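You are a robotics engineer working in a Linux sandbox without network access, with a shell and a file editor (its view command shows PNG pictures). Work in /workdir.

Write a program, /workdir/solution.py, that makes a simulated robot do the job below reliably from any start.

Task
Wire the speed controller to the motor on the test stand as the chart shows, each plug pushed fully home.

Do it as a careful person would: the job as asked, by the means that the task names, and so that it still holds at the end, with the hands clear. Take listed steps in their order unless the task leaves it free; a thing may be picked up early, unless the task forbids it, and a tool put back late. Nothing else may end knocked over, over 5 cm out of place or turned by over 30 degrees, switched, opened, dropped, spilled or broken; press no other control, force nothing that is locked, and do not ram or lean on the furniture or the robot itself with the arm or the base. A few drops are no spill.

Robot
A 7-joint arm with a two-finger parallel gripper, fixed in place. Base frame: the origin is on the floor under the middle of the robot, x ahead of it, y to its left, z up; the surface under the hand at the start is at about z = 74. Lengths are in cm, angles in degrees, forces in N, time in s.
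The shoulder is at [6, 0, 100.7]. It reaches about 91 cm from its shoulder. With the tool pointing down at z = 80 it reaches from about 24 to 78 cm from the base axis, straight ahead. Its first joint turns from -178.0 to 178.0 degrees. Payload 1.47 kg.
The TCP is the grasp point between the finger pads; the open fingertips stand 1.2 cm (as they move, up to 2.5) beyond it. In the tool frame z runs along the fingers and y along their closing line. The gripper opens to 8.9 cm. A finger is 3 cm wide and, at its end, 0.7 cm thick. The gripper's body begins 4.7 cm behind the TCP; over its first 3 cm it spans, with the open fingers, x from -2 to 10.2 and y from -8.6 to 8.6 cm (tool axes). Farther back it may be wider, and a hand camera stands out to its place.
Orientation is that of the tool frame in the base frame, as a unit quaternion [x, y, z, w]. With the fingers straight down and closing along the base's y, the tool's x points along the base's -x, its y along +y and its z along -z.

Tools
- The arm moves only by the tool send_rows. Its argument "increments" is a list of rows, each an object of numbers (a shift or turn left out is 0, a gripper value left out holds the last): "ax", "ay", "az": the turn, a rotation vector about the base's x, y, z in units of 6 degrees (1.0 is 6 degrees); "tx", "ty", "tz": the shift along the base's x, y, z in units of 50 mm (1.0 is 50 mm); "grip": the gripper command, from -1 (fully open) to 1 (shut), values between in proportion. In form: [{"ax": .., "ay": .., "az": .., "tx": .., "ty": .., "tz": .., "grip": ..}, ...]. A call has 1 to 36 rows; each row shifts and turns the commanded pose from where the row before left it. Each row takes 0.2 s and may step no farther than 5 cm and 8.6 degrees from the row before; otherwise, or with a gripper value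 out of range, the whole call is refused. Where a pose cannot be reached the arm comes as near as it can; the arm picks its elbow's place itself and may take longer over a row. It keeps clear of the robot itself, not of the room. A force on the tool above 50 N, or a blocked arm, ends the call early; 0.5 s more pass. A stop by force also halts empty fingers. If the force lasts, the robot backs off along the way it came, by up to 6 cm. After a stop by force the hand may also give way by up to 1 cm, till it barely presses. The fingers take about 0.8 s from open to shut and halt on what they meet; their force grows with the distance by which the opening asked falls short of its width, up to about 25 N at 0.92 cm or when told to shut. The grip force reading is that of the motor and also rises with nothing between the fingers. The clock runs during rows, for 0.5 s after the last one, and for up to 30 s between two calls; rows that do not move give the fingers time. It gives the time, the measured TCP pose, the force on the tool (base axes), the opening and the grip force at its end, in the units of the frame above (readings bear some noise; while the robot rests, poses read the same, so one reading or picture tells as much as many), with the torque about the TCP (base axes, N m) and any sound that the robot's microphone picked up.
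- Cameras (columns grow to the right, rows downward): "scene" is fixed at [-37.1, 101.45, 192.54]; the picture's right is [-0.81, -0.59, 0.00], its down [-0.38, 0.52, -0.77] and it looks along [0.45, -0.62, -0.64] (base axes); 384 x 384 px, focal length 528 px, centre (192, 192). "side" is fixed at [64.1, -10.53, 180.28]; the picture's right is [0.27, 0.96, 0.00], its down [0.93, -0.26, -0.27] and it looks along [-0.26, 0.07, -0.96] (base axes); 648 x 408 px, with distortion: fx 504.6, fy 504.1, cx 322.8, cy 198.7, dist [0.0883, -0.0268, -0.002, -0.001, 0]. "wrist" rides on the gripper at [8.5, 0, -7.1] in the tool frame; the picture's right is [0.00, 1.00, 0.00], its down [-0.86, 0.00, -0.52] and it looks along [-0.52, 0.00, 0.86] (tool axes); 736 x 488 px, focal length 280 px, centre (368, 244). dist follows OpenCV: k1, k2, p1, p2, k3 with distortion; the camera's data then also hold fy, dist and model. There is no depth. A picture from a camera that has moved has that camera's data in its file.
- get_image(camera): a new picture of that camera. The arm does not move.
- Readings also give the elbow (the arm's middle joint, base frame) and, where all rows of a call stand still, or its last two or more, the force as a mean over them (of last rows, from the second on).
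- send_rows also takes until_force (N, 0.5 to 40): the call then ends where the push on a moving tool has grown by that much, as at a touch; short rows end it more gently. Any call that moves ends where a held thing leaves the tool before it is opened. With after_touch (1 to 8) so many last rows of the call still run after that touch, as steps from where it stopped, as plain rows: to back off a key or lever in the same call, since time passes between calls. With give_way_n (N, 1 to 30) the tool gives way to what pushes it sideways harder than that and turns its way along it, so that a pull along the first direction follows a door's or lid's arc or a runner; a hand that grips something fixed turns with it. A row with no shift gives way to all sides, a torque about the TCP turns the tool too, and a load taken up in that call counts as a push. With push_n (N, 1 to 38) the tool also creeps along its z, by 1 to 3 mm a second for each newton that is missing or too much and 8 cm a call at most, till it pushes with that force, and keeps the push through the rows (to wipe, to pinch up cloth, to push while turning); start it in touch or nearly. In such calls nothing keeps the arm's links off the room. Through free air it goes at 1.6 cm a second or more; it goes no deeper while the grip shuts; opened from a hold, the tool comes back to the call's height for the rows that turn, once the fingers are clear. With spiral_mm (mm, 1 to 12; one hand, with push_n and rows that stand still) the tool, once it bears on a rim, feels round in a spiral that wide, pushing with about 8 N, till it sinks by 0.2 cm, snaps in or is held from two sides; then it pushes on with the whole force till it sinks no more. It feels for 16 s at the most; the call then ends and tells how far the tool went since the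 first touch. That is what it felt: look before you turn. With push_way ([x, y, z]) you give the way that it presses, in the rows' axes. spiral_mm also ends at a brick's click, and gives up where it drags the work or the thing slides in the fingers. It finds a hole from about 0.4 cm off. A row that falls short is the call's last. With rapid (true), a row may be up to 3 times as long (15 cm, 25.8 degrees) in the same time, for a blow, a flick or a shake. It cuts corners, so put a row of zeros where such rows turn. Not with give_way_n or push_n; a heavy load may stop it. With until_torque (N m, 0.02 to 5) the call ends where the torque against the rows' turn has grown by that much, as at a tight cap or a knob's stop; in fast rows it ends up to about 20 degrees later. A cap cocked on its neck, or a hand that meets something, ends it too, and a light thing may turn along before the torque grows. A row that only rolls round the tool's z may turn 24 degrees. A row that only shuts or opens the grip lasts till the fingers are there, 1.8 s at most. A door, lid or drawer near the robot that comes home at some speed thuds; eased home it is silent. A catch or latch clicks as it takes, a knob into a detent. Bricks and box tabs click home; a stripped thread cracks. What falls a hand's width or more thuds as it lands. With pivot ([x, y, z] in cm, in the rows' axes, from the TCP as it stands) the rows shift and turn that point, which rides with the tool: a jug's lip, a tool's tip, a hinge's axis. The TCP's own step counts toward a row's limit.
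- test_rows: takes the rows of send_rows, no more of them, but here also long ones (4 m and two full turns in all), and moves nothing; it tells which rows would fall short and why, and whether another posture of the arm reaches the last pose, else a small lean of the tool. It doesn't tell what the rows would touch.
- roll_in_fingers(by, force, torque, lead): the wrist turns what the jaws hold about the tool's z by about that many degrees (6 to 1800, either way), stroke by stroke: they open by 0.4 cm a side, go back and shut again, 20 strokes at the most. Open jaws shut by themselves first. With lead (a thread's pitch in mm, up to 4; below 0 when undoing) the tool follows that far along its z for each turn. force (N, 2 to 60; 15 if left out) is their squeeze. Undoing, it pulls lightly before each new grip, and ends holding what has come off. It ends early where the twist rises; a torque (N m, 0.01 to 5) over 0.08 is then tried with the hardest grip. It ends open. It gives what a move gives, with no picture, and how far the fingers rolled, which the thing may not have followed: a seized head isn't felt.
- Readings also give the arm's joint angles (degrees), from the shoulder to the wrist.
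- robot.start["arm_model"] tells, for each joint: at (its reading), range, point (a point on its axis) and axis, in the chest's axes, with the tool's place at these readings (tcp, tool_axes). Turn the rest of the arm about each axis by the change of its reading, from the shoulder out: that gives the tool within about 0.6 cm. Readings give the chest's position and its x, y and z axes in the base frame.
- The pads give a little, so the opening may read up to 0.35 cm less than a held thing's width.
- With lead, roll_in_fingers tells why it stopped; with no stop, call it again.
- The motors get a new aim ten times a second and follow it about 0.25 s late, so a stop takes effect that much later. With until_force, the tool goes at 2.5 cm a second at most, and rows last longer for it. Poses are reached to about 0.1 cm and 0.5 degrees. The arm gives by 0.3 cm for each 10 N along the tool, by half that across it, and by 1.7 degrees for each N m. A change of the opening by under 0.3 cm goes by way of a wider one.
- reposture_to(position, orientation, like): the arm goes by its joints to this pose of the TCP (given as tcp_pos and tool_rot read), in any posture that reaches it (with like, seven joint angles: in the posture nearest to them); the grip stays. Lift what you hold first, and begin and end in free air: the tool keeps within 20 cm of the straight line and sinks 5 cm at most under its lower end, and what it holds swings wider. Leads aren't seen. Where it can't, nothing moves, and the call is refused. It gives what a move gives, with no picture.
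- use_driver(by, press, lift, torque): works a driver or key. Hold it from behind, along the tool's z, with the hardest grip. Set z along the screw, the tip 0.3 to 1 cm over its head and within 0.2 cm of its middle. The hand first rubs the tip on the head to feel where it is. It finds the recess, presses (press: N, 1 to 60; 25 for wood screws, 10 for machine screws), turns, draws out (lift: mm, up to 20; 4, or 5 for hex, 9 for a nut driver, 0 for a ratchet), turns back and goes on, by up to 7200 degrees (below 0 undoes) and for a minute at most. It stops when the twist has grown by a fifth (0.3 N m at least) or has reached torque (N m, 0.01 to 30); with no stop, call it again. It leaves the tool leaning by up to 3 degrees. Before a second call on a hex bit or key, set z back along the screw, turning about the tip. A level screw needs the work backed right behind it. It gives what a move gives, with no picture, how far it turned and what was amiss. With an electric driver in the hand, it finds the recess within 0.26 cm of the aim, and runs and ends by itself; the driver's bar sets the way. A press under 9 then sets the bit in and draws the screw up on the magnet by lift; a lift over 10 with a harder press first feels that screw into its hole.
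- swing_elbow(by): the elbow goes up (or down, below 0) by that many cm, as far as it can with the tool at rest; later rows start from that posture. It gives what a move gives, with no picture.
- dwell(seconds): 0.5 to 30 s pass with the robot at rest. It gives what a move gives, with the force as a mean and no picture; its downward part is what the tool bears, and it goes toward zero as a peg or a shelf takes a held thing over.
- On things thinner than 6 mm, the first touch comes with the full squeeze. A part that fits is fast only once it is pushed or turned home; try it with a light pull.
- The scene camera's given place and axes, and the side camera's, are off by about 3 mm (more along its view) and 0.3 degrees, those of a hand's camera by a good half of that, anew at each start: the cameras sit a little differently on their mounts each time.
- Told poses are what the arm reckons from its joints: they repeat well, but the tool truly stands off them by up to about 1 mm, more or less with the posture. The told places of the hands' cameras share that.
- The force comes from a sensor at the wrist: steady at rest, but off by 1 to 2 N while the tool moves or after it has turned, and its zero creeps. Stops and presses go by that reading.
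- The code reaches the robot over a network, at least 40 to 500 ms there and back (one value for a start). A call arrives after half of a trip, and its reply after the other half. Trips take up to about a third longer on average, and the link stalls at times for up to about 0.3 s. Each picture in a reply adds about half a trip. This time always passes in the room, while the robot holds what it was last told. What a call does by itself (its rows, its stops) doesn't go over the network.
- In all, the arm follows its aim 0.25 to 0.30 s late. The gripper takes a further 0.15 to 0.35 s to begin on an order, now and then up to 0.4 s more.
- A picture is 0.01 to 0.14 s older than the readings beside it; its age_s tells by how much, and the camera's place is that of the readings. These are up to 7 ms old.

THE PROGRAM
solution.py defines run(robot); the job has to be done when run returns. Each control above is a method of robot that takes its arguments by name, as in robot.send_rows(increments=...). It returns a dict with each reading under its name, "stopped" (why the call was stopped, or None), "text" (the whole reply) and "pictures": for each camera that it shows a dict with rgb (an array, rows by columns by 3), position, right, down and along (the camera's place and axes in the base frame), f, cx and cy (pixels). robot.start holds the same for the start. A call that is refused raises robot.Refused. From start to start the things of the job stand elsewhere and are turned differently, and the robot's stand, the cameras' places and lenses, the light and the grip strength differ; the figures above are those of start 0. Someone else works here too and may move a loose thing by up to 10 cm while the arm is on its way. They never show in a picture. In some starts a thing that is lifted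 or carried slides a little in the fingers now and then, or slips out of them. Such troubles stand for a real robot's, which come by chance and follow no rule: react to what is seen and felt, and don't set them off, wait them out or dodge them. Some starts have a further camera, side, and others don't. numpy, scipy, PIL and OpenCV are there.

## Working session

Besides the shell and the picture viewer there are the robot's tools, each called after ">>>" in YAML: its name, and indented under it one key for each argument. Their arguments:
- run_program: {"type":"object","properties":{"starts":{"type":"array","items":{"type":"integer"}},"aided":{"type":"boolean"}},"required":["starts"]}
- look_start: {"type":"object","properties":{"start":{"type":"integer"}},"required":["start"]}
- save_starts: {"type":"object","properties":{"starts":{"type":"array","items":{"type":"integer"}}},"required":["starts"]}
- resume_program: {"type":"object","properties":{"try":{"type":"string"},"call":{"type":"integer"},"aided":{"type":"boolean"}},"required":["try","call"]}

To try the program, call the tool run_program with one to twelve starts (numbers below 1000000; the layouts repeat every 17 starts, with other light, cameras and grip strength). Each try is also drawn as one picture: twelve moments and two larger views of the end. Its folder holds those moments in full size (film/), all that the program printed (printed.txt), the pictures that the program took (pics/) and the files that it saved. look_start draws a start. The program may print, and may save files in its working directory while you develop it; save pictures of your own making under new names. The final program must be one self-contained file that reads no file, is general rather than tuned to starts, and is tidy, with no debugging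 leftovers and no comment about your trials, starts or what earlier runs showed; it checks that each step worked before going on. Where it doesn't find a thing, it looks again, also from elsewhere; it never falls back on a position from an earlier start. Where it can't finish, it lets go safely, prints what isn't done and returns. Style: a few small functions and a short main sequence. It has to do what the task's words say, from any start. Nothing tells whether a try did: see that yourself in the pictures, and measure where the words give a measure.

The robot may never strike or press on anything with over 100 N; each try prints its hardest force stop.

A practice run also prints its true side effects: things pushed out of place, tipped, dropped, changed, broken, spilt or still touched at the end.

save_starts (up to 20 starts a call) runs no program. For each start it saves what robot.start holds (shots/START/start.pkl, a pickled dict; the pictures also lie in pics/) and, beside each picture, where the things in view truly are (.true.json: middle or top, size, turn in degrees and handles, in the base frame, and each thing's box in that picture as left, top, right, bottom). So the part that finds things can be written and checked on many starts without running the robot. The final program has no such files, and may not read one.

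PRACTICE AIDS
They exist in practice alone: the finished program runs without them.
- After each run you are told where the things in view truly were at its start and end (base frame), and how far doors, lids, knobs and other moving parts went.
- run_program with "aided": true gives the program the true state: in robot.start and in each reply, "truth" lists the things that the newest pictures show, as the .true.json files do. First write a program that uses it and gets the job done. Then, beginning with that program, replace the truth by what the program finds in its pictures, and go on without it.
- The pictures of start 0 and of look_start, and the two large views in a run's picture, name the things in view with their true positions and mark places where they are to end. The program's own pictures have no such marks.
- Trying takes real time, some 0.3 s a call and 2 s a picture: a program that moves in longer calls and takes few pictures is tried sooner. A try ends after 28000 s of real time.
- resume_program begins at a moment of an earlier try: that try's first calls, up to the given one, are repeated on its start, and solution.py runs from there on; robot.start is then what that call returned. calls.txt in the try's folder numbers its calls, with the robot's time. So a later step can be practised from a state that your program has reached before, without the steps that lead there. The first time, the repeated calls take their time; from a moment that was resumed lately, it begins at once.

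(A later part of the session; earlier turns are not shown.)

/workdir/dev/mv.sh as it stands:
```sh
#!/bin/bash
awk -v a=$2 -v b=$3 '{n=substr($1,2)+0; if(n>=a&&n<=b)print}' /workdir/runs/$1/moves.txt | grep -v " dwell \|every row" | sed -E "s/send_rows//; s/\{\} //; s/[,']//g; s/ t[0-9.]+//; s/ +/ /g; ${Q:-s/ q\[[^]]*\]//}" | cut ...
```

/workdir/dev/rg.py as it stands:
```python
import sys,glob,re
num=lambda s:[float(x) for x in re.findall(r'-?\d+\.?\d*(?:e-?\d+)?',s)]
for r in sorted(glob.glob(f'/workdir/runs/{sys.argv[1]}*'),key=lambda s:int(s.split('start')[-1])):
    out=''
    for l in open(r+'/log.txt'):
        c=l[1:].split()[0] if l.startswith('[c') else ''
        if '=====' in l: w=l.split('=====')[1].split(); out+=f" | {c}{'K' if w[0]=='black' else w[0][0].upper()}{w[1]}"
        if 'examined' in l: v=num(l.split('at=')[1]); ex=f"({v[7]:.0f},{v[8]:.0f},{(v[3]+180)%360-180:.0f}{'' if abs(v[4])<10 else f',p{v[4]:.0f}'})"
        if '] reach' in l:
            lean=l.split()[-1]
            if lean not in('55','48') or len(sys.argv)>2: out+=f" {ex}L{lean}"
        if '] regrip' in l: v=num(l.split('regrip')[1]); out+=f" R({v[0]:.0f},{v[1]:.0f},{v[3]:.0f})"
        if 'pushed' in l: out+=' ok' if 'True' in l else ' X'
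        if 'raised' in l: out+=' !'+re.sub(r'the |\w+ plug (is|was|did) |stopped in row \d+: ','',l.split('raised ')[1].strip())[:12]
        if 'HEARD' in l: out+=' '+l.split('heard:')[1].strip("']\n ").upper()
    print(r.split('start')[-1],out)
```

View /workdir/runs/023_start36/film.png

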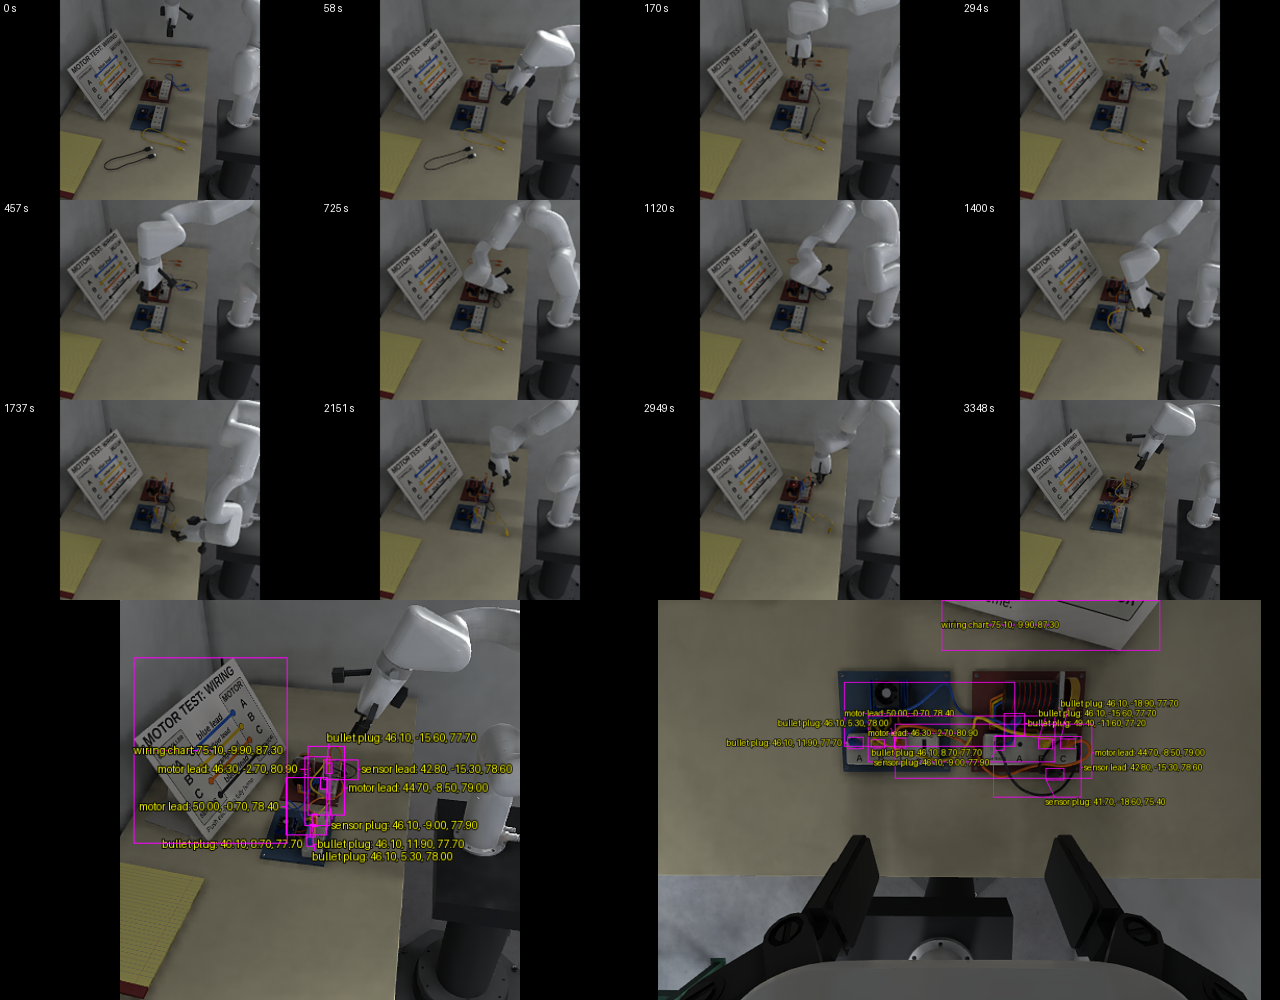

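```bash
cd /workdir && cat dev/lg.sh dev/pv.sh; dev/lg.sh 023_start36 0 450 | cut -c1-210
```

```text
#!/bin/bash
# usage: lg.sh run [from_call to_call]
awk -v a=${2:-0} -v b=${3:-99999} '{n=substr($1,3)+0; if(n>=a&&n<=b)print}' /workdir/runs/$1/log.txt | grep -v "SETBACK\|] peek\|room 1.0" | sed -E "s/ t[0-9]+\]//; s/^\[//; s/Plug\(colour=//g; s/roll=0(.0)?, //g; s/stopped in row [0-9]+: //; s/the commanded pose.*//; s/[()']//g; s/at=\[[^]]*\]//; s/ +/ /g; s/\[ /[/g; s/,//g; s/(yaw|pitch|match|at)=//g" | cut -c1-${W:-130} | awk '{k=$1; if(k==p){$1="";$2="";printf ";%s",substr($0,2)}else{printf "\n%s",$0}; p=k}'; echo
#!/bin/bash
# pv.sh cols scale run:pic ...
c=$1; s=$2; shift 2; fs=""
for a in "$@"; do r=${a%%:*}; for k in $(echo ${a##*:} | tr ',' ' '); do fs="$fs $(ls -d /workdir/runs/$r)/p$(printf %03d $k).pkl"; done; done
GAM=${GAM:-.75} python3 /workdir/dev/mont.py $c $s $fs

c27 p6 [[46.1 -14.03 0.19] [46.02 6.95 0.15]] 76.83 [-0.12 0.03 -0.18 0.11 -0.12 -0.08] {black: {motor: sensor controller: sensor}
c34 p8 leads {black: 29.54 blue: -14.38 yellow: 22.82 orange: -41.28}; ===== black 2
c37 p9 guesses [[0.5  29.57] 211 0.83 [-1.87 33.01] 210 0.79]
c44 p11 examined black  209.53 -7.24 roll=143.75 0.80 [-1.63 33.25 0.66]
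c45 p11 reach 217.53 48
c52 p11 shut 1.76 0.49
c57 p12 in hand 1.23 -0.02 1.72
c60 p12 shut 1.72 0.14
c62 p13 in hand 1.20 0.0 1.72
c65 p13 shut 1.72 0.15
c67 p14 in hand 1.22 0.0 1.72
c70 p14 shut 1.72 0.15
c72 p15 in hand 1.20 0.05 1.72; crosses True
c76 p16 in hand 1.25 0.0 1.72
c77 p16 heading 90.20 33.75
c81 p16 rim [-0.08 -0.12 -0.25]
c82 p16 sank 0.25
c83 p16 pushed motor sensor [0.07 -0.1 -0.98] True
c85 p17 gap motor sensor -0.20
c90 p17 ===== black 1
c94 p18 guesses [[-6.59 20.87] 71 0.64]
c101 p20 examined black  63.38 11.61 roll=65.93 0.63 [-6.31 21.42 1.02]; room 0.91
c102 p20 reach 63.38 0
c109 p20 crosses False
c110 p20 regrip [-13. 8. 0.85] 105.20 7
c113 p20 regrip [-15. 4. 0.85] 120.20 7
c116 p20 regrip [-16. -0. 0.85] 150.20 7
c119 p20 regrip [-16. -14. 0.85] -119.79 7
c123 p20 regrip [-13. -20. 0.85] -104.79 7
c125 p20 raised there is no place to lay the black plug down
c127 p20 ===== black 1
c133 p21 guesses [[-12.93 -17.58] 125 0.61]
c141 p23 examined black  136.99 15.69 roll=38.67 0.63 [-12.79 -17.05 0.96]; room 0.81
c142 p23 reach 136.99 0
c148 p23 raised the fingers came down on something
c150 p23 ===== black 1
c156 p24 guesses [[-12.66 -17.04] 493 0.56]
c163 p26 examined black  683.61 -7.84 roll=5.62 0.64 [-12.74 -16.91 0.66]; room 0.72
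c167 p26 reach -36.38 0
c173 p26 raised the fingers came down on something
c175 p26 ===== black 1
c181 p27 guesses [[-12.58 -16.43] 525 0.58]
c188 p29 examined black  705.70 1.78 roll=173.96 0.56 [-12.97 -16.41 0.54]
c193 p30 guesses [[-12.85 -16.42] 346 0.58 [-3.84 16.09] 96 0.49]
c200 p32 examined black  279.60 -16.56 roll=78.46 0.21 [-3.75 15.04 1.28]
c209 p34 examined black  348.26 -6.69 roll=173.06 0.51 [-12.64 -16.35 0.67]
c214 p35 guesses [[-12.78 -16.41] 344 0.66 [-0.23 18.88] 180 0.54 [-1.52 18.74] 185 0.46]
c221 p37 examined black  359.77 -17.62 roll=93.70 0.20 [-1.39 19.1 1.01]
c230 p39 examined black  347.92 -6.26 roll=-0.33 0.51 [-12.7 -16.33 0.63]
c239 p41 examined black  191.97 -14.58 roll=-2.87 0.23 [-1.47 18.74 0.8 ]
c244 p42 guesses [[-12.7  -16.64] 347 0.63 [15.94 -21.05] 252 0.61]
c251 p44 examined black  434.12 71.64 roll=75.63 0.11 [15.76 -20.8 -2.03]
c260 p46 examined black  348.07 -6.09 roll=171.92 0.52 [-12.65 -16.35 0.63]
c270 p46 HEARD [heard: pop]
c277 p47 in hand 1.25 0.0 1.68
c278 p47 heading 90.20 33.76
c282 p47 rim [0.08 -0.1 -0.23]
c283 p47 sank 0.26
c284 p47 pushed motor sensor [0.08 -0.08 -0.9 ] True
c286 p48 gap motor sensor -0.17
c291 p48 ===== black 1
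c295 p49 guesses [[-12.78 -18.51] 351 0.63]
c302 p51 examined black  524.42 -9.01 roll=76.26 0.72 [-13.11 -18.43 1.05]; room 0.88
c307 p51 reach -195.57 0
c314 p51 crosses False
c315 p51 regrip [-16. -14. 0.85] -149.79 7
c321 p52 caged -0.69; raised the black plug did not stay where it was laid
c323 p52 ===== black 1
c330 p53 guesses [[-13.74 -11.9 ] 157 0.64]
c338 p55 examined black  156.78 -5.64 roll=70.14 0.66 [-13.58 -12. 0.97]; room 0.90
c339 p55 reach -203.21 0
c346 p55 crosses False
c347 p55 regrip [-16. -14. 0.85] -149.79 15
c353 p56 caged -0.62
c356 p56 shut 1.0 0.14
c358 p57 in hand 1.35 -0.57 1.0
c361 p57 shut 1.0 0.15
c363 p58 in hand 1.31 -0.77 1.0
c366 p58 shut 1.0 0.17
c368 p59 in hand 1.33 -1.04 1.0
c371 p59 shut 1.0 0.13
c373 p60 in hand 1.20 -1.27 1.0
c376 p61 in hand -0.07 0.0 1.0
c377 p61 regrip [-14. -18. 0.85] -104.79 7
c383 p62 caged -1.37
c386 p62 shut 1.0 0.17
c388 p63 in hand 1.26 -1.19 1.0
c391 p63 shut 1.16 1.31
c396 p64 in hand 1.44 -1.35 1.0
c399 p64 shut 1.0 0.14
c401 p65 in hand 0.97 -0.82 1.0
c403 p65 raised the force on the tool changed by as much as was asked; 
c405 p65 ===== black 1
c408 p65 raised the robot refused a move it found no way there; nothing moved
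c411 p66 guesses [[-10.24 -13.87] 195 0.66]
c418 p68 examined black  195.28 -7.73 roll=17.43 0.72 [-10.15 -13.8 0.66]; room 0.78
c419 p68 reach -164.71 0
c425 p68 raised the fingers came down on something
c427 p68 ===== blue 2
c430 p68 raised the robot refused a move it found no way there; nothing moved
c433 p69 guesses [[-10.04 -17.9 ] 208 0.80 [-10.53 -11.31] 179 0.77 [-3.31 -21.2 ] 271 0.46]
c440 p71 examined blue  178.07 1.49 0.77 [-10.56 -11.25 0.58]; room 0.85
c441 p71 reach -181.92 0
c447 p71 raised the fingers came down on something
c449 p71 ===== blue 2
```

```bash
cd /workdir && dev/pv.sh 2 0.9 023_start36:9,18,19,20,21,23; dev/mv.sh 023_start36 94 128 | cut -c1-200
```

```text
c94 pic 18 [([32.3 23.7 74.5] -104.0 90) ([31.2 19.5 74.5] -112.0 90)]
c95 11 [40.66 21.01 101.83] F[0.2 0.0 0.3] w8.88 
c96 5 [35.84 22.63 85.87] F[-0.3 0.1 0.2] w8.88 
c98 pic 19 [([32.3 23.7 74.5] -104.0 90) ([31.2 19.5 74.5] -112.0 90) ([39.5 17.9 74.9] -147.0 90)]
c99 3 [45.41 19.41 85.87] F[-0.1 0.2 0.2] w8.88 
c101 pic 20 [([39.5 17.9 74.9] -147.0 90)]
c103 2 [39.83 18.16 84.43] F[0.1 0.4 0.2] w8.88 
c104 2 [39.83 18.17 84.42] F[-0.1 0.2 0.1] w1.88 
c105 4 [39.84 18.18 78.53] F[-0.1 0.1 0.0] w1.88 
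c107 1 [39.84 18.07 78.55] F[-0.1 0.3 0.2] w1.88 
c108 14 {until_force: 3} [39.8 18.1 77.0] F[0.1 0.0 0.1] w1.88 
c109 2 [39.8 18.1 77.01] F[0.0 0.0 0.1] w1.0 
c111 11 {until_force: 8} [33.18 4.3 78.38] F[0.1 -0.2 0.0] w1.0 
c112 21 {until_force: 3} [33.19 4.26 77.3] F[0.2 0.1 0.8] w1.0 stopped in row 13: the force on the tool changed by as much as was asked; the commanded
c114 7 {until_force: 8} [31.07 0.27 78.47] F[-0.1 -0.1 -0.1] w1.0 
c115 21 {until_force: 3} [31.13 0.27 77.31] F[0.0 0.0 0.3] w1.0 stopped in row 12: the force on the tool changed by as much as was asked; the commande
c117 9 {until_force: 8} [30.18 -3.71 78.44] F[0.2 -0.2 0.0] w1.0 
c118 21 {until_force: 3} [30.26 -3.67 77.29] F[-0.1 0.1 0.6] w1.0 stopped in row 13: the force on the tool changed by as much as was asked; the comman
c120 32 {until_force: 8} [30.13 -14.15 83.82] F[0.1 0.4 0.0] w1.0 
c121 11 {until_force: 8} [30.21 -17.44 78.47] F[0.0 -0.1 0.0] w1.0 
c122 21 {until_force: 3} [30.3 -17.48 77.4] F[0.8 0.1 2.4] w1.0 stopped in row 13: the force on the tool changed by as much as was asked; the commande
c124 7 {until_force: 8} [33.06 -23.37 78.42] F[0.0 0.0 0.1] w1.0 
c125 21 {until_force: 3} [33.12 -23.41 77.78] F[0.0 0.0 1.0] w1.0 stopped in row 8: the force on the tool changed by as much as was asked; the command
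c126 2 [33.11 -23.4 77.78] F[0.0 -0.1 -0.1] w2.0 
c127 4 [33.1 -23.3 83.75] F[0.0 -0.1 -0.3] w2.0 
```

View /workdir/v/m.png

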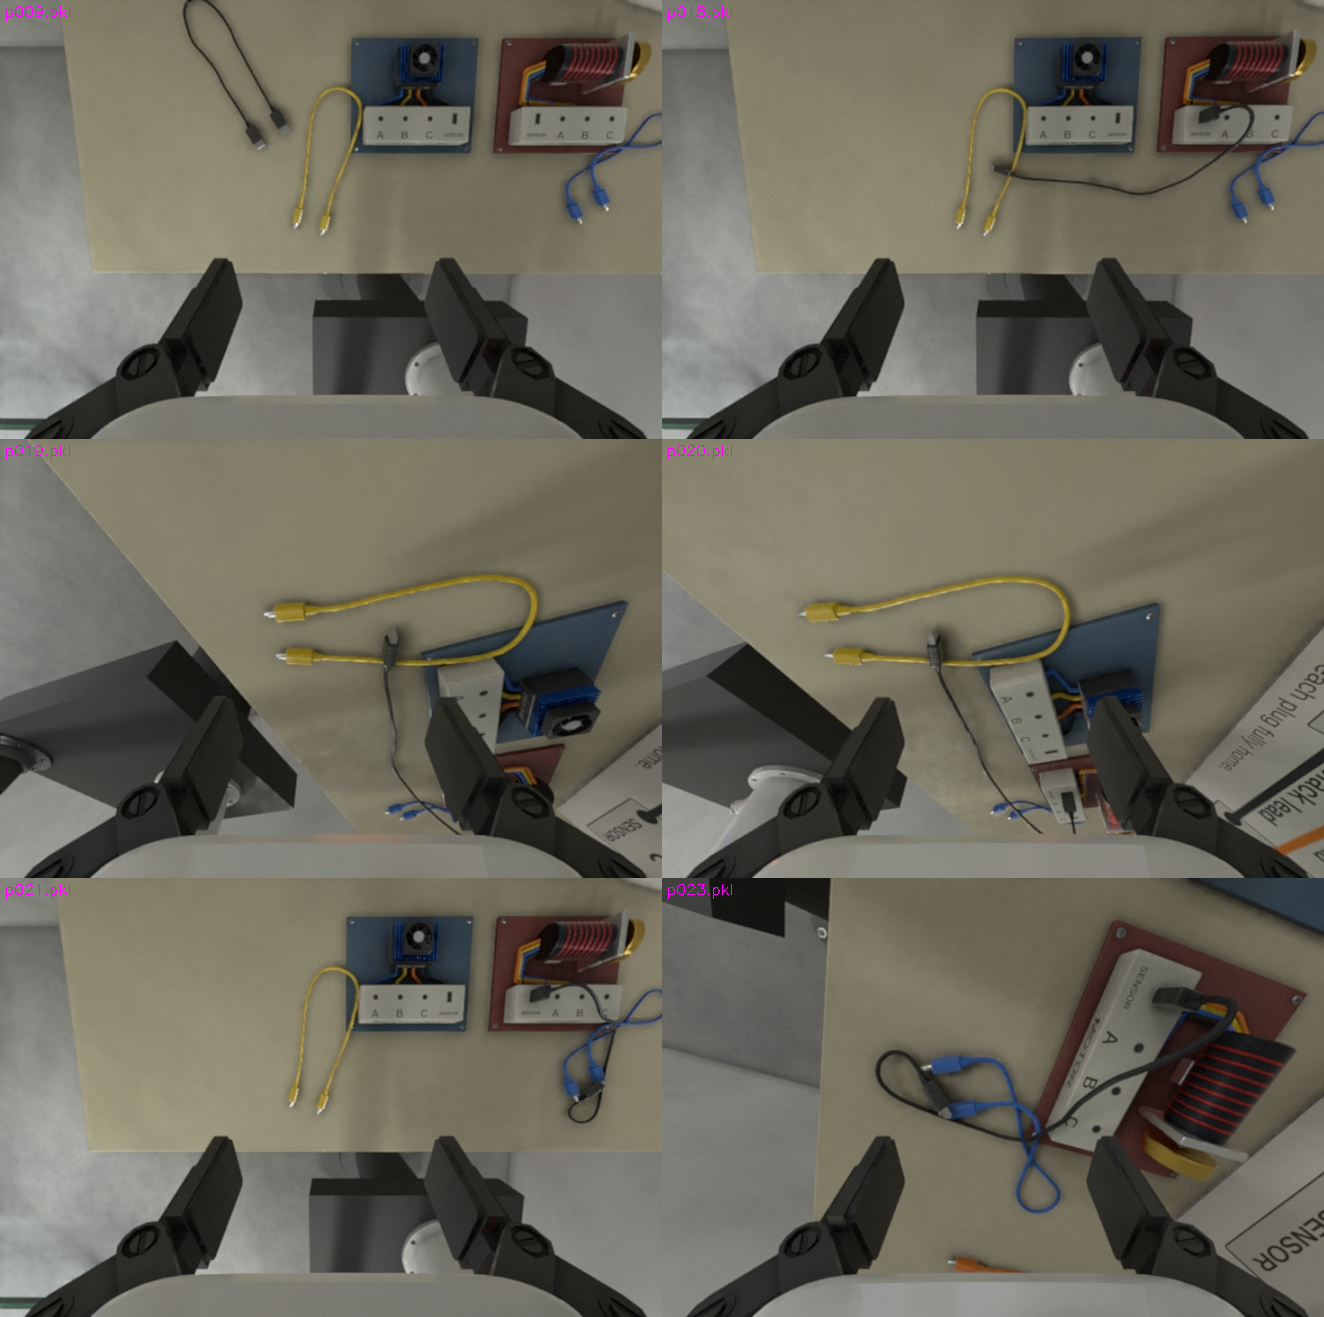

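```bash
cd /workdir && python3 dev/rg.py 023 | grep "^36" | cut -c860-2000; grep -n "above 50\|limit\|blocked" runs/023_start36/moves.txt | cut -c1-260; W=150 dev/lg.sh 023_start36 706 1005 | cut -c1-170
```

```text
(-15,19,124,p62)L0 !fingers came | c1005K1 (-5,-11,-139,p50)L-40 !force on too | c1021K1 (-5,-10,-138,p50)L-20 !force on too | c1040K1 POP !arm fell sho R(-9,-8,90) | c1090K2 (-5,-14,159,p40)L0 R(-13,-22,-195) X !not snap in R(-11,4,90) | c1150K2 (-7,2,-96,p10)L0 R(-11,-4,-90) R(-14,-8,-105) R(-12,-4,-90) X !not snap in R(-11,-12,-90) | c1262K2 !arm fell sho R(-12,-16,-90) | c1378K2 !robot refuse !arm fell sho (-6,-4,65)L0 R(-11,-0,90) R(-16,-2,105) R(-15,2,90) R(-16,-12,105) R(-16,-16,90) R(-8,-18,90) R(-16,6,90) R(-12,-4,90) !there is no  | c1426K2 ok POP | c1472Y1 X !not snap in R(-16,20,150) | c1515Y1 ok !not in finge
1021:c1019 send_rows 5 {} t2125.7 [39.39, -16.09, 83.92] F[0.9, -0.2, -0.3] w1.88 q[-55, 25, -10, 141, 76, 92, 13]  stopped in row 2: the force on the tool passed its limit at 69 N (the readings are from after the stop); the commanded pose is now the measured 
1040:c1038 send_rows 4 {} t2160.2 [39.83, -15.07, 81.18] F[0.4, 0.0, -0.1] w1.88 q[-50, 15, -8, 150, 84, 73, 16]  stopped in row 4: the force on the tool passed its limit at 50 N (the readings are from after the stop); the commanded pose is now the measured on

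c706 p108 ===== yellow 1
c710 p109 guesses [[-10.89 26.45] 158 0.77]
c717 p111 examined yellow  158.08 3.08 0.81 [-11.01 26.51 0.61]
c718 p111 reach 158.08 48
c725 p111 shut 1.12 0.58
c730 p112 in hand 1.25 0.07 1.08; crosses False
c733 p113 in hand 1.32 0.07 1.08
c734 p113 heading 165.20 19.99
c738 p113 rim [0.08 0.01 -0.15]
c739 p113 sank 0.23
c740 p113 pushed motor B [0.05 -0.01 -0.7 ] False
c743 p113 raised the yellow plug did not snap in
c744 p113 regrip [-16. 20. 0.55] 150.20 15
c749 p113 ===== yellow 1
c755 p114 guesses [[-15.93 20.9 ] 154 0.88]
c762 p116 examined yellow  155.88 23.41 0.64 [-15.85 21.11 1.04]
c763 p116 reach 155.88 55
c770 p116 shut 1.12 0.38
c775 p117 in hand 1.41 0.22 1.08
c778 p117 shut 1.12 0.14
c780 p118 in hand 1.40 0.07 1.12; crosses False
c783 p119 in hand 1.48 0.0 1.12
c784 p119 heading 165.20 20.95
c788 p119 rim [-0.01 -0.02 -0.37]
c789 p119 sank 0.03
c792 p119 pushed motor B [-0.56 0.38 -0.78] False
c795 p119 raised the yellow plug did not snap in
c796 p119 regrip [-13. 24. 0.55] 105.20 15
c801 p119 ===== yellow 1
c807 p120 guesses [[-12.  22.98] 135 0.79 [-8.71 13.17] 433 0.49]
c814 p122 examined yellow  141.14 56.45 0.84 [-11.99 23.03 1.6 ]
c815 p122 reach 141.14 0
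c821 p122 raised the fingers came down on something
c823 p122 ===== yellow 1
c829 p123 guesses [[-11.98 22.9 ] 134 0.79 [-3.72 14.82] 350 0.52 [-8.69 13.3 ] 432 0.45]
c836 p125 examined yellow  141.25 57.20 0.85 [-11.96 23.01 1.57]
c837 p125 reach 141.25 0
c843 p125 raised the fingers came down on something
c845 p125 ===== yellow 1
c851 p126 guesses [[-12.01 22.94] 134 0.79 [-8.54 13.9 ] 457 0.48 [-4.31 14.93] 355 0.47]
c858 p128 examined yellow  141.05 56.03 0.83 [-11.95 23.02 1.57]
c864 p130 examined yellow  612.03 35.72 0.16 [-8.6 14.27 1.53]
c873 p132 examined yellow  375.81 -29.16 0.23 [-6.35 14.61 1.35]
c883 p132 HEARD [heard: pop]
c890 p133 in hand 1.41 -0.19 1.08
c891 p133 heading 180.20 18.15
c895 p133 rim [0.08 -0.01 -0.02]
c896 p133 sank 0.28
c897 p133 pushed controller B [0.29 0.07 -0.81] True
c899 p134 gap controller B -0.95
c904 p134 ===== yellow 1
c908 p135 guesses [[-9.68 23.96] 65 0.71 [-8.38 13.37] 453 0.71 [-8.36 12.48] 283 0.48 [-3.46 16.13] 363 0.47]
c915 p137 examined yellow  433.52 24.46 0.29 [-7.83 14.27 0.9 ]
c921 p139 examined yellow  68.45 46.74 0.80 [-9.65 24.07 1.78]
c922 p139 reach 68.45 0
c930 p139 crosses False
c931 p139 regrip [-14. 24. 0.55] 105.20 7
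c937 p140 caged 0.0
c938 p140 shut 1.12 0.16
c940 p141 in hand 1.42 0.0 1.12
c943 p141 shut 1.12 0.66
c948 p142 in hand 1.31 -0.12 1.08
c951 p142 shut 1.12 0.15
c953 p143 in hand 1.40 -0.17 1.12
c956 p144 in hand 1.22 0.0 1.12
c957 p144 heading 165.20 21.08
c961 p144 rim [-0.08 0.03 -0.51]
c962 p144 sank 0.04
c965 p144 pushed motor B [-0.32 0.14 -0.61] False
c968 p144 raised the yellow plug did not snap in
c969 p144 regrip [-16. 20. 0.55] 150.20 15
c974 p144 ===== yellow 1
c980 p145 guesses [[-15.67 18.62] 105 0.78 [-4.05 12.97] 356 0.49]
c987 p147 examined yellow  124.41 61.84 0.81 [-15.46 18.93 1.89]
c988 p147 reach 124.41 0
c994 p147 raised the fingers came down on something
c1002 p148 standing motor sensor 0.93; standing motor A 0.99; standing controller A 0.67; standing motor C 0.99; standing controller C 0.99; standing controller B 0.99
c1005 p149 standing controller A 0.96; ===== black 1
```

```bash
cd /workdir && W=150 dev/lg.sh 023_start41 118 604 | cut -c1-170
```

```text
c118 p20 ===== blue 2
c123 p21 guesses [[-6.89 -20.25] 211 0.82 [-4.71 -23.83] 211 0.78]
c130 p23 examined blue  209.82 2.57 0.78 [-6.92 -20.18 0.6 ]
c131 p23 reach -150.17 0
c139 p23 crosses False
c140 p23 regrip [-16. -16. 0.55] -150.12 15
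c146 p24 caged 0.40
c149 p24 shut 1.12 0.20
c151 p25 in hand 1.37 0.17 1.12
c154 p26 in hand 1.53 0.07 1.07
c155 p26 heading -180.12 29.78
c159 p26 rim [0.04 0.01 -0.23]
c160 p26 sank 0.27
c161 p26 pushed motor A [0.17 -0.07 -0.96] True
c163 p27 gap motor A 0.04
c168 p27 ===== blue 1
c173 p28 guesses [[-8.33 -24.02] 250 0.76]
c180 p30 examined blue  250.37 30.11 0.74 [-8.38 -23.94 1.09]
c181 p30 reach -109.62 0
c189 p30 crosses False
c190 p30 regrip [-13. -20. 0.55] -105.12 7
c196 p31 caged -0.09
c197 p31 shut 1.07 0.21
c199 p32 in hand 1.31 -0.02 1.07
c202 p32 shut 1.12 0.55
c207 p33 in hand 1.41 -0.17 1.07
c210 p34 in hand 1.24 0.02 1.07
c211 p34 heading -165.12 23.50
c215 p34 rim [-0.08 -0.04 -0.15]
c216 p34 sank 0.24
c217 p34 pushed controller A [-0.03 -0.03 -0.61] False
c220 p34 raised the blue plug did not snap in
c221 p34 regrip [-16. -14. 0.55] -150.12 15
c226 p34 ===== blue 1
c233 p35 guesses [[-14.41 -13.85] 201 0.69]
c240 p37 examined blue  192.13 30.98 0.79 [-14.36 -13.95 1.16]
c241 p37 reach -167.86 0
c249 p37 crosses False
c250 p37 regrip [-15. -20. 0.55] -120.12 15
c256 p38 caged -0.39
c259 p38 shut 1.12 0.18
c261 p39 in hand 1.30 -0.27 1.12
c264 p39 shut 1.12 0.57
c269 p40 in hand 1.43 -0.52 1.12
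c272 p40 shut 1.12 0.16
c274 p41 in hand 0.95 0.0 1.12
c277 p41 shut 1.12 0.17
c279 p42 in hand 1.27 -0.27 1.12
c282 p43 in hand 1.00 0.0 1.12
c283 p43 heading -165.12 23.68
c287 p43 rim [0.07 0.01 -0.22]
c288 p43 sank 0.03
c291 p43 pushed controller A [-0.25 -0.07 -0.55] False
c294 p43 raised the blue plug did not snap in
c295 p43 regrip [-16. -14. 0.55] -150.12 15
c300 p43 ===== blue 1
c307 p44 guesses [[-14.97 -13.94] 196 0.72]
c314 p46 examined blue  194.00 30.92 0.84 [-14.92 -13.93 1.16]
c315 p46 reach -165.99 0
c323 p46 crosses False
c324 p46 regrip [-15. -18. 0.55] -120.12 15
c330 p47 caged -0.42
c333 p47 shut 1.12 0.19
c335 p48 in hand 1.35 -0.27 1.12
c338 p48 shut 1.12 0.52
c343 p49 in hand 1.39 -0.37 1.12
c346 p49 shut 1.07 0.18
c348 p50 in hand 1.18 0.0 1.07
c351 p50 shut 1.07 0.18
c353 p51 in hand 1.22 0.0 1.07
c356 p52 in hand 1.22 0.07 1.07
c357 p52 heading -165.12 23.48
c361 p52 rim [0.03 -0.03 -0.26]
c362 p52 sank 0.08
c365 p52 pushed controller A [-0.28 -0.04 -0.66] False
c368 p52 raised the blue plug did not snap in
c369 p52 regrip [-13. 4. 0.55] 104.87 15
c375 p52 ===== blue 1
c382 p53 guesses []
c385 p54 guesses [[-16.99 -0.46] 277 0.59]
c392 p56 examined blue  273.80 -28.58 0.43 [-16.59 -1.51 2.13]
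c397 p57 guesses [[-15.98 -1.45] 163 0.57]
c404 p59 examined blue  329.11 -69.08 0.61 [-16.15 -1.47 2.5 ]; room 0.97
c411 p59 reach -30.88 -20
c419 p59 crosses False
c424 p59 regrip [-13. -22. 0.55] -105.12 7
c431 p60 caged None; raised the blue plug did not stay where it was laid
c433 p60 ===== blue 1
c440 p61 guesses [[-10.41 -15.9 ] 180 0.70]
c448 p63 examined blue  195.60 23.47 0.65 [-10.52 -15.73 1.17]; room 0.98
c449 p63 reach -164.39 0
c457 p63 crosses False
c458 p63 regrip [-15. -18. 0.55] -120.12 15
c461 p63 regrip [-13. -22. 0.55] -105.12 15
c464 p63 regrip [-16. -14. 0.55] -150.12 15
c467 p63 regrip [-13. 4. 0.55] 104.87 15
c471 p63 regrip [-16. 0. 0.55] 119.87 15
c473 p63 raised there is no place to lay the blue plug down
c475 p63 ===== blue 1
c481 p64 guesses [[-7.15 -8.27] 298 0.75 [-7.6  -4.38] 346 0.52]
c488 p66 examined blue  307.26 50.48 0.58 [-7.3 -8.24 1.32]
c494 p68 examined blue  359.95 -32.85 9.92e-05 [-9.76 -3.7 0.19]
c499 p69 guesses [[-7.35 -7.95] 299 0.74 [-8.45 -3.65] 351 0.49]
c506 p71 examined blue  306.36 49.12 0.57 [-7.29 -8.28 1.32]
c512 p73 examined blue  366.43 -46.30 0.08 [-11.07 -3.59 1.1 ]
c517 p74 guesses [[-7.22 -8.31] 296 0.58]
c524 p76 examined blue  307.02 50.11 0.58 [-7.31 -8.24 1.36]
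c529 p77 guesses [[-6.98 -8.18] 157 0.53]
c537 p79 examined blue  257.82 -45.37 0.33 [-7.2 -8.28 1.43]
c547 p79 HEARD [heard: pop]
c554 p80 in hand 1.61 1.27 1.12
c557 p81 in hand 1.61 None 1.12
c558 p81 heading -180.12 29.75
c562 p81 rim [0.13 -0.09 0.51]
c563 p81 sank 0.40
c564 p81 pushed motor A [0.09 -0.11 -0.31] True
c566 p82 gap motor A 0
c571 p82 ===== blue 1
c575 p83 guesses []
c579 p84 guesses []
c582 p85 guesses []
c585 p86 guesses []
c594 p86 HEARD [heard: pop]
c598 p86 raised the force on the tool changed by as much as was asked; 
c599 p86 regrip [-16. -4. 0.55] -150.12 15
c604 p86 HEARD [heard: thud thud]; ===== orange 2
```

```bash
cd /workdir && CROP=120,0,680,340 dev/pv.sh 3 0.85 023_start41:21,28,30,33,34,35,37,43,44,54,57,64
```

```text
(no output)
```

View /workdir/v/m.png

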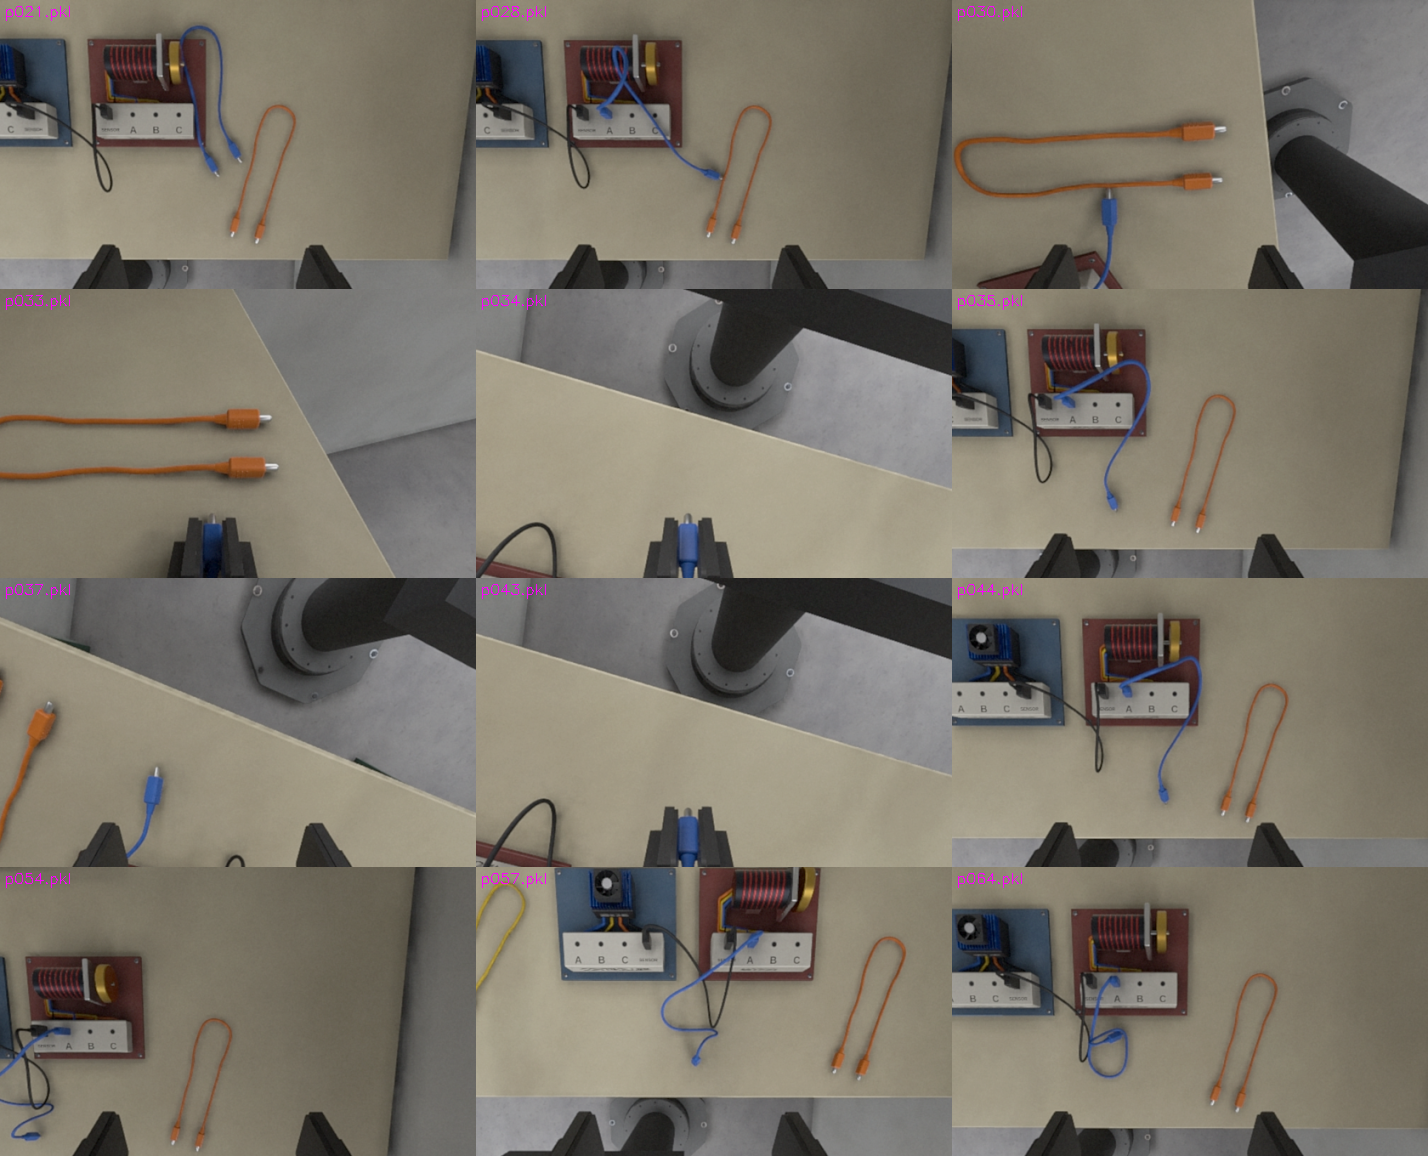

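```bash
cd /workdir && cat dev/pitch.py; python3 dev/pitch.py 023 | tail -40
```

```text
exec(open('dev/off.py').read())
for r in sorted(glob.glob(f'/workdir/runs/{sys.argv[1]}*'),key=lambda s:int(s.split('start')[-1])):
    out=[];tag=''
    def pit(k):
        P=pickle.load(open(f'{r}/p{k:03d}.pkl','rb')); T=[t for t in P['truth'] if 'plug' in t['name'] and apart(t['centre'],P['tcp']+3*P['R'][:,2])<2.5]
        tilt=np.degrees(np.arctan2(P['R'][2,0],-P['R'][2,2]))
        return f"{90-T[0]['tilt']-(lean-tilt):.0f}" if T else '?'
    for l in open(r+'/log.txt'):
        if '] reach' in l: lean=float(l.split()[-1]); tag='';seq=[]
        if '] regrip' in l: lean=55; tag='R';seq=[]
        if 'in hand' in l: seq.append(pit(int(l.split()[1][1:])))
        if 'pushed' in l: out.append(tag+'>'.join(seq[-2:])+('' if 'True' in l else 'X'))
    print(r.split('start')[-1],':',' '.join(out))
34 : -0>-0 0>-0 0>0 0>-0 R0>-0 0>-0 0>-0 -0>-1
35 : R0>-1 0>-0 0>-0 0>-0 R0>1 0>-0 R-0>0 R-0>0
36 : -0>0 48 R-0>-0 0>-0 0>-0 0>-0 0>0 0>-0X 24>23X 48 R36>35X R5>5X R22>22X 1>1 0>-0X 0>-0
37 : R-0>0 2>2 1>-0 -0>-1 -0>-1 0>-0 R0>-0 0>-0
39 : R1>1 0>-0 1>-0 -0>-0 R-0>-1 -0>-1 -0>-0 0>-0X -7 R-6>-7
41 : 0>-1 0>-0 R1>0 R15>15X R23>22X R17>17X R-4>-4 0>-0 0>-0 -0>0 0>0
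42 : -0>-1 0>-0X 0>-0 R-0>-0 0>-0 0>-1 0>-0 -0>-1 0>-0X -0>-1
43 : -0>-1 1>1 -0>-1 0>-0 R0>-0 0>-0 R0>0 0>-0
44 : 0>0 0>-0 R0>0 9>9 R0>-0 0>-0 0>-0 -0>-0X 7>6
46 : R0>-0 0>-0 R5>5 9>8 R0>0 0>-0 R0>-0 0>-0
47 : R3>2 -0>-1 R3>3 R23>22X 15>16X 0>-0 R0>-3 1>-0 -0>-1 3>3
48 : R0>-0 0>-0 0>-0 0>-0 R-0>0 0>-0 -0>-0 0>-0
```

```bash
cd /workdir && dev/mv.sh 023_start41 180 220 | cut -c1-150
```

```text
c180 pic 30 [([42.6 -37.8 74.9] -14.0 63) ([34.2 -37.4 74.5] -105.0 90) ([33.1 -41.4 74.5] -105.0 90)]
c182 4 [42.28 -38.43 84.53] F[0.2 0.1 -0.2] w8.88 
c183 2 [42.28 -38.43 84.53] F[0.2 0.2 -0.2] w2.6 
c184 4 [42.42 -38.42 78.59] F[0.2 0.0 0.5] w2.6 
c186 1 [42.49 -38.36 78.65] F[-0.1 0.1 0.2] w2.6 
c187 14 {until_force: 3} [42.44 -38.41 77.05] F[-0.1 0.2 0.1] w2.6 
c188 3 {until_force: 3} [42.44 -38.42 76.88] F[0.2 -0.3 0.5] w2.6 stopped in row 3: the force on the tool changed by as much as was asked; the command
c189 2 [42.44 -38.42 76.88] F[0.2 -0.3 0.3] w1.07 
c191 9 {until_force: 8} [38.19 -33.37 78.16] F[-0.1 0.0 -0.6] w1.07 
c192 21 {until_force: 3} [38.21 -33.39 76.74] F[-0.1 -0.2 0.2] w1.07 stopped in row 15: the force on the tool changed by as much as was asked; the com
c193 2 [38.21 -33.39 76.75] F[0.0 0.0 0.0] w1.4 
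c194 26 {until_force: 15} [38.74 -31.52 76.65] F[-0.1 -1.0 1.6] w1.4 
c196 pic 31 [([38.0 -33.6 74.8] -24.0 76)]
c197 2 [38.78 -31.52 76.65] F[1.3 -1.8 2.2] w1.07 
c199 pic 32 [([38.2 -33.6 74.7] -16.0 76)]
c200 2 [38.88 -31.54 76.65] F[1.0 -1.6 2.7] w1.48 
c201 3 {until_force: 15} [38.64 -31.42 76.99] F[0.4 0.2 -0.2] w1.52 
c202 2 [38.64 -31.42 76.99] F[0.3 0.3 -0.2] w1.12 
c203 2 [38.64 -31.42 77.0] F[0.5 0.2 -0.3] w1.12 
c204 9 {until_force: 10} [38.71 -31.37 76.66] F[-0.6 2.6 8.7] w1.12 
c205 2 [38.73 -31.38 76.66] F[-0.1 2.2 8.7] w1.07 
c207 pic 33 [([38.2 -33.4 74.7] -16.0 75)]
c208 20 {until_force: 8} [37.18 -6.5 85.45] F[-0.3 0.3 0.4] w1.07 
c210 pic 34 [([36.5 -6.6 82.6] -75.0 40)]
c212 12 [48.87 1.35 82.16] F[-0.6 1.0 0.2] w1.07 
c214 1 [49.03 1.23 82.18] F[-0.6 0.9 0.5] w1.07 
c215 24 {until_force: 3} [48.91 1.22 80.81] F[-0.4 -0.1 0.0] w1.07 stopped in row 16: the force on the tool changed by as much as was asked; the comma
c216 16 {until_force: 9} [48.93 1.22 80.57] F[0.6 0.2 -0.7] w1.07 stopped in row 6: the force on the tool changed by as much as was asked; the command
c217 24 {until_force: 21} [48.9 1.24 80.32] F[0.0 0.1 0.0] w1.07 stopped in row 10: the force on the tool changed by as much as was asked; the command
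c218 12 [48.94 1.27 82.55] F[0.0 0.0 -0.2] w1.07 
c220 5 {until_force: 8} [44.81 0.16 93.9] F[0.0 -0.4 -0.5] w1.07 
```

```bash
cd /workdir && cat dev/off.py; CROP=328,210,408,330 dev/pv.sh 6 3 023_start41:26,34,43,52,31,38 023_start36:113,119,144,16,47,133
```

```text
import sys,time,pickle,glob,re; sys.path.insert(0,'/workdir/dev')
from mont import mont,ld
exec(''.join(open(f).read() for f in sorted(glob.glob('/workdir/src/*.py'))))
np.set_printoptions(precision=2,suppress=True,linewidth=200,legacy='1.25')
def note(*a): pass
def setup(run):
    l=next(l for l in open(f'/workdir/runs/{run}/log.txt') if "'motor'" in l).split('] ',1)[1].split('{')[0]
    v=np.array([float(x) for x in re.findall(r'-?\d+\.?\d*',l)])
    return Stand(v[:6],v[6]),v[7:13]
def V(run,k,m=None):
    P=ld(f'/workdir/runs/{run}/p{k:03d}.pkl'); return View(P,P['tcp'],P['R'],P['width'],setup(run)[1] if m is None else m)
def entries(run,key):
    for l in open(f'/workdir/runs/{run}/log.txt'):
        m=re.match(r"\[c(\d+) p(\d+) t\d+\] "+key+r" Plug\(colour='(\w+)'(.*)",l)
        if m:
            v=[float(x) for x in re.findall(r'-?\d+\.?\d*(?:e-?\d+)?',m[4])]
            yield int(m[2]),Plug(m[3],np.array(v[:3]),*v[3:7])
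def truth_near(v,at):
    T=[x for x in v.picture['truth'] if 'plug' in x['name']]
    return min(T,key=lambda x:apart(x['centre'],at)) if T else None
def crop(v,p,r=3.2,S=180,mask=False):
    c=v.pixels(p.at); R=r*v.picture['f']/((p.at-v.at)@v.axes[:,2]); k=S/2/R
    M=np.array([[k,0,S/2-k*c[0]],[0,k,S/2-k*c[1]]])
    src=np.dstack([v.mask(p.colour)*200]*3).astype('u1') if mask else (255*(v.picture['rgb']/255)**.6).astype('u1')
    im=cv2.warpAffine(src,M,(S,S),flags=cv2.INTER_CUBIC)
    y,z=np.array(p.section)/2
    for C in (lattice((-BODY/2,BODY/2),(-y,y),(-z,z)),lattice((BODY/2,BODY/2+PIN),(.3-y,y-.3),(0,0))):
        q=(v.pixels(p.at+C@p.axes.T)-c)*k+S/2
        for i in range(8):
            for b in (1,2,4):
                if not i&b: cv2.line(im,tuple((q[i]*8).astype(int)),tuple((q[i|b]*8).astype(int)),(0,255,0),1,cv2.LINE_AA,3)
    return im
```

View /workdir/v/m.png

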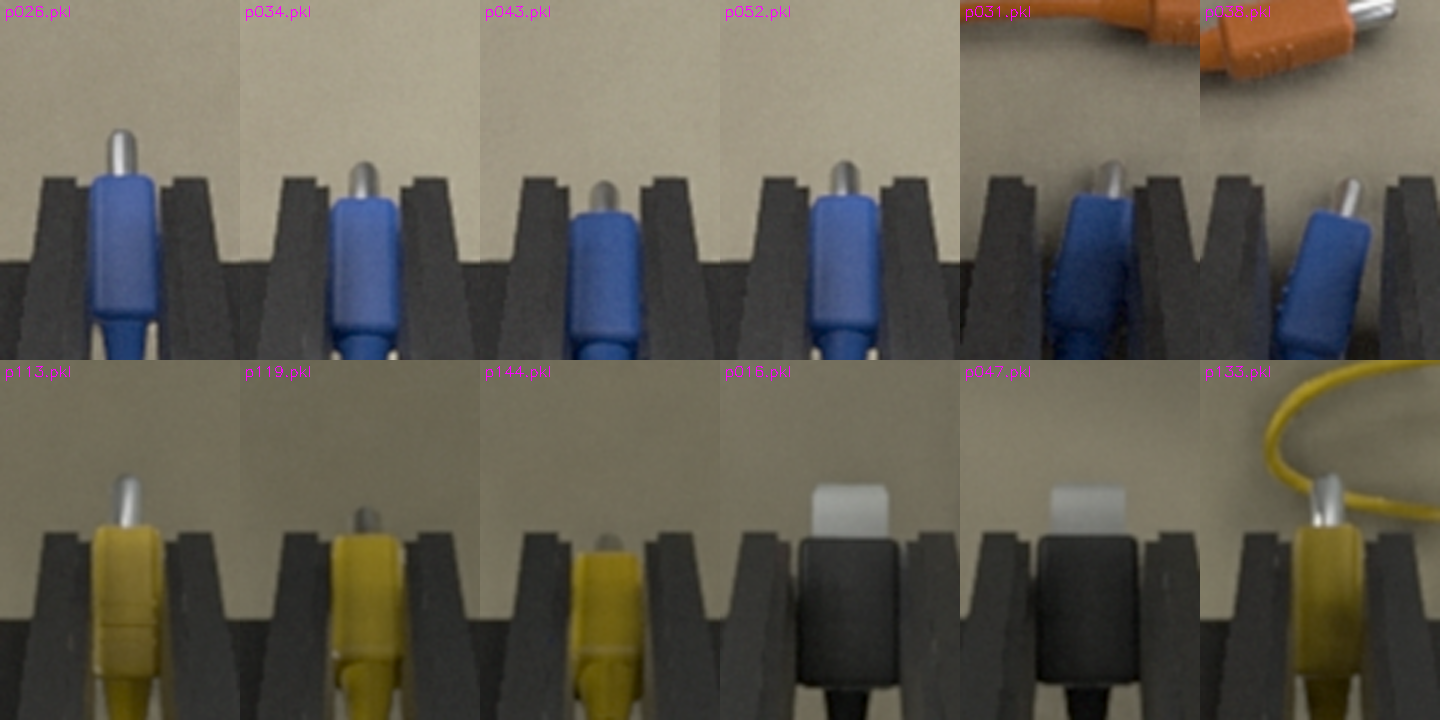

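```bash
cd /workdir && for s in 39 42 44; do W=150 dev/lg.sh 023_start$s | awk '/===== yellow 1/{f=1} f' | head -24 | cut -c1-150; echo; done; grep -h "motor', 'B')" runs/023_*/log.txt | grep pushed | wc -l
```

```text
c339 p53 ===== yellow 1
c343 p54 guesses [[-9.16 29.71] 148 0.78]
c350 p56 examined yellow  148.21 2.31 0.83 [-9.11 29.75 0.59]
c351 p56 reach 148.21 48
c358 p56 shut 1.13 0.53
c363 p57 in hand 1.26 0.0 1.08; crosses False
c366 p58 in hand 1.27 0.0 1.08
c367 p58 heading 165.24 32.40
c371 p58 rim [-0.01 0.02 -0.22]
c372 p58 sank 0.35
c373 p58 pushed motor B [0.38 -0.17 -0.91] False
c376 p58 raised the yellow plug did not snap in
c377 p58 regrip [-16. 20. 0.55] 150.24 15
c382 p58 ===== yellow 1
c388 p59 guesses [[-16.44 19.17] 150 0.78]
c395 p61 examined yellow  149.34 -0.00 0.85 [-16.41 19.15 0.55]
c396 p61 reach 157.34 55
c403 p61 raised the yellow plug is not in the fingers
c405 p61 ===== yellow 1
c411 p62 guesses [[-17.34 19.51] 141 0.82]
c418 p64 examined yellow  140.59 -0.27 0.85 [-17.31 19.49 0.56]
c419 p64 reach 140.59 55
c426 p64 raised the yellow plug is not in the fingers
c428 p64 ===== yellow 1

c439 p61 ===== yellow 1
c444 p62 guesses [[-1.  34.14] 121 0.77]
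c451 p64 examined yellow  120.48 2.05 0.77 [-0.98 34.17 0.59]
c452 p64 reach 120.48 55
c459 p64 shut 1.11 0.54
c464 p65 in hand 1.35 0.0 1.11; crosses False
c467 p66 in hand 1.35 0.05 1.11
c468 p66 heading 165.00 19.44
c472 p66 rim [0.06 0. 0.78]
c473 p66 sank 0.0
c476 p66 pushed motor B [0.03 0.02 0.77] False
c479 p66 raised the yellow plug did not snap in
c480 p66 regrip [-16. 20. 0.55] 135.00 15
c485 p66 ===== yellow 1
c488 p66 raised the arm fell short
c492 p67 guesses [[-16.08 19.57] 123 0.74]
c499 p69 examined yellow  123.12 2.14 0.79 [-16.09 19.59 0.59]
c500 p69 reach 123.12 55
c507 p69 shut 1.11 0.53
c512 p70 in hand 1.34 0.02 1.11; crosses False
c515 p71 in hand 1.35 0.05 1.11
c516 p71 heading 165.00 19.35
c520 p71 rim [-0.01 0.06 -0.17]
c521 p71 sank 0.34

c340 p53 ===== yellow 1
c344 p54 guesses [[-3.46 31.7 ] 132 0.83 [12.39 19.08] 331 0.52]
c351 p56 examined yellow  131.90 2.79 0.82 [-3.5 31.68 0.61]
c352 p56 reach 131.90 55
c359 p56 shut 1.12 0.55
c364 p57 in hand 1.38 -0.02 1.12; crosses False
c367 p58 in hand 1.36 0.02 1.08
c368 p58 heading 164.97 31.88
c372 p58 rim [0.01 0.01 -0.06]
c373 p58 sank 0.34
c374 p58 pushed motor B [0.42 -0.12 -0.74] False
c377 p58 raised the yellow plug did not snap in
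c378 p58 regrip [-16. 20. 0.55] 149.97 15
c383 p58 ===== yellow 1
c390 p59 guesses [[-16.09 20.02] 114 0.84 [-15.56 18.79] 474 0.51]
c398 p61 examined yellow  117.40 19.16 0.87 [-16.13 20.11 0.93]
c399 p61 reach 117.40 55
c406 p61 shut 1.08 0.47
c411 p62 in hand 1.39 -0.04 1.08; crosses False
c414 p63 in hand 1.34 0.02 1.08
c415 p63 heading 164.97 32.08
c419 p63 rim [0.02 -0.01 -0.17]
c420 p63 sank 0.07
c423 p63 pushed motor B [0.01 -0.04 -0.92] True

19
```

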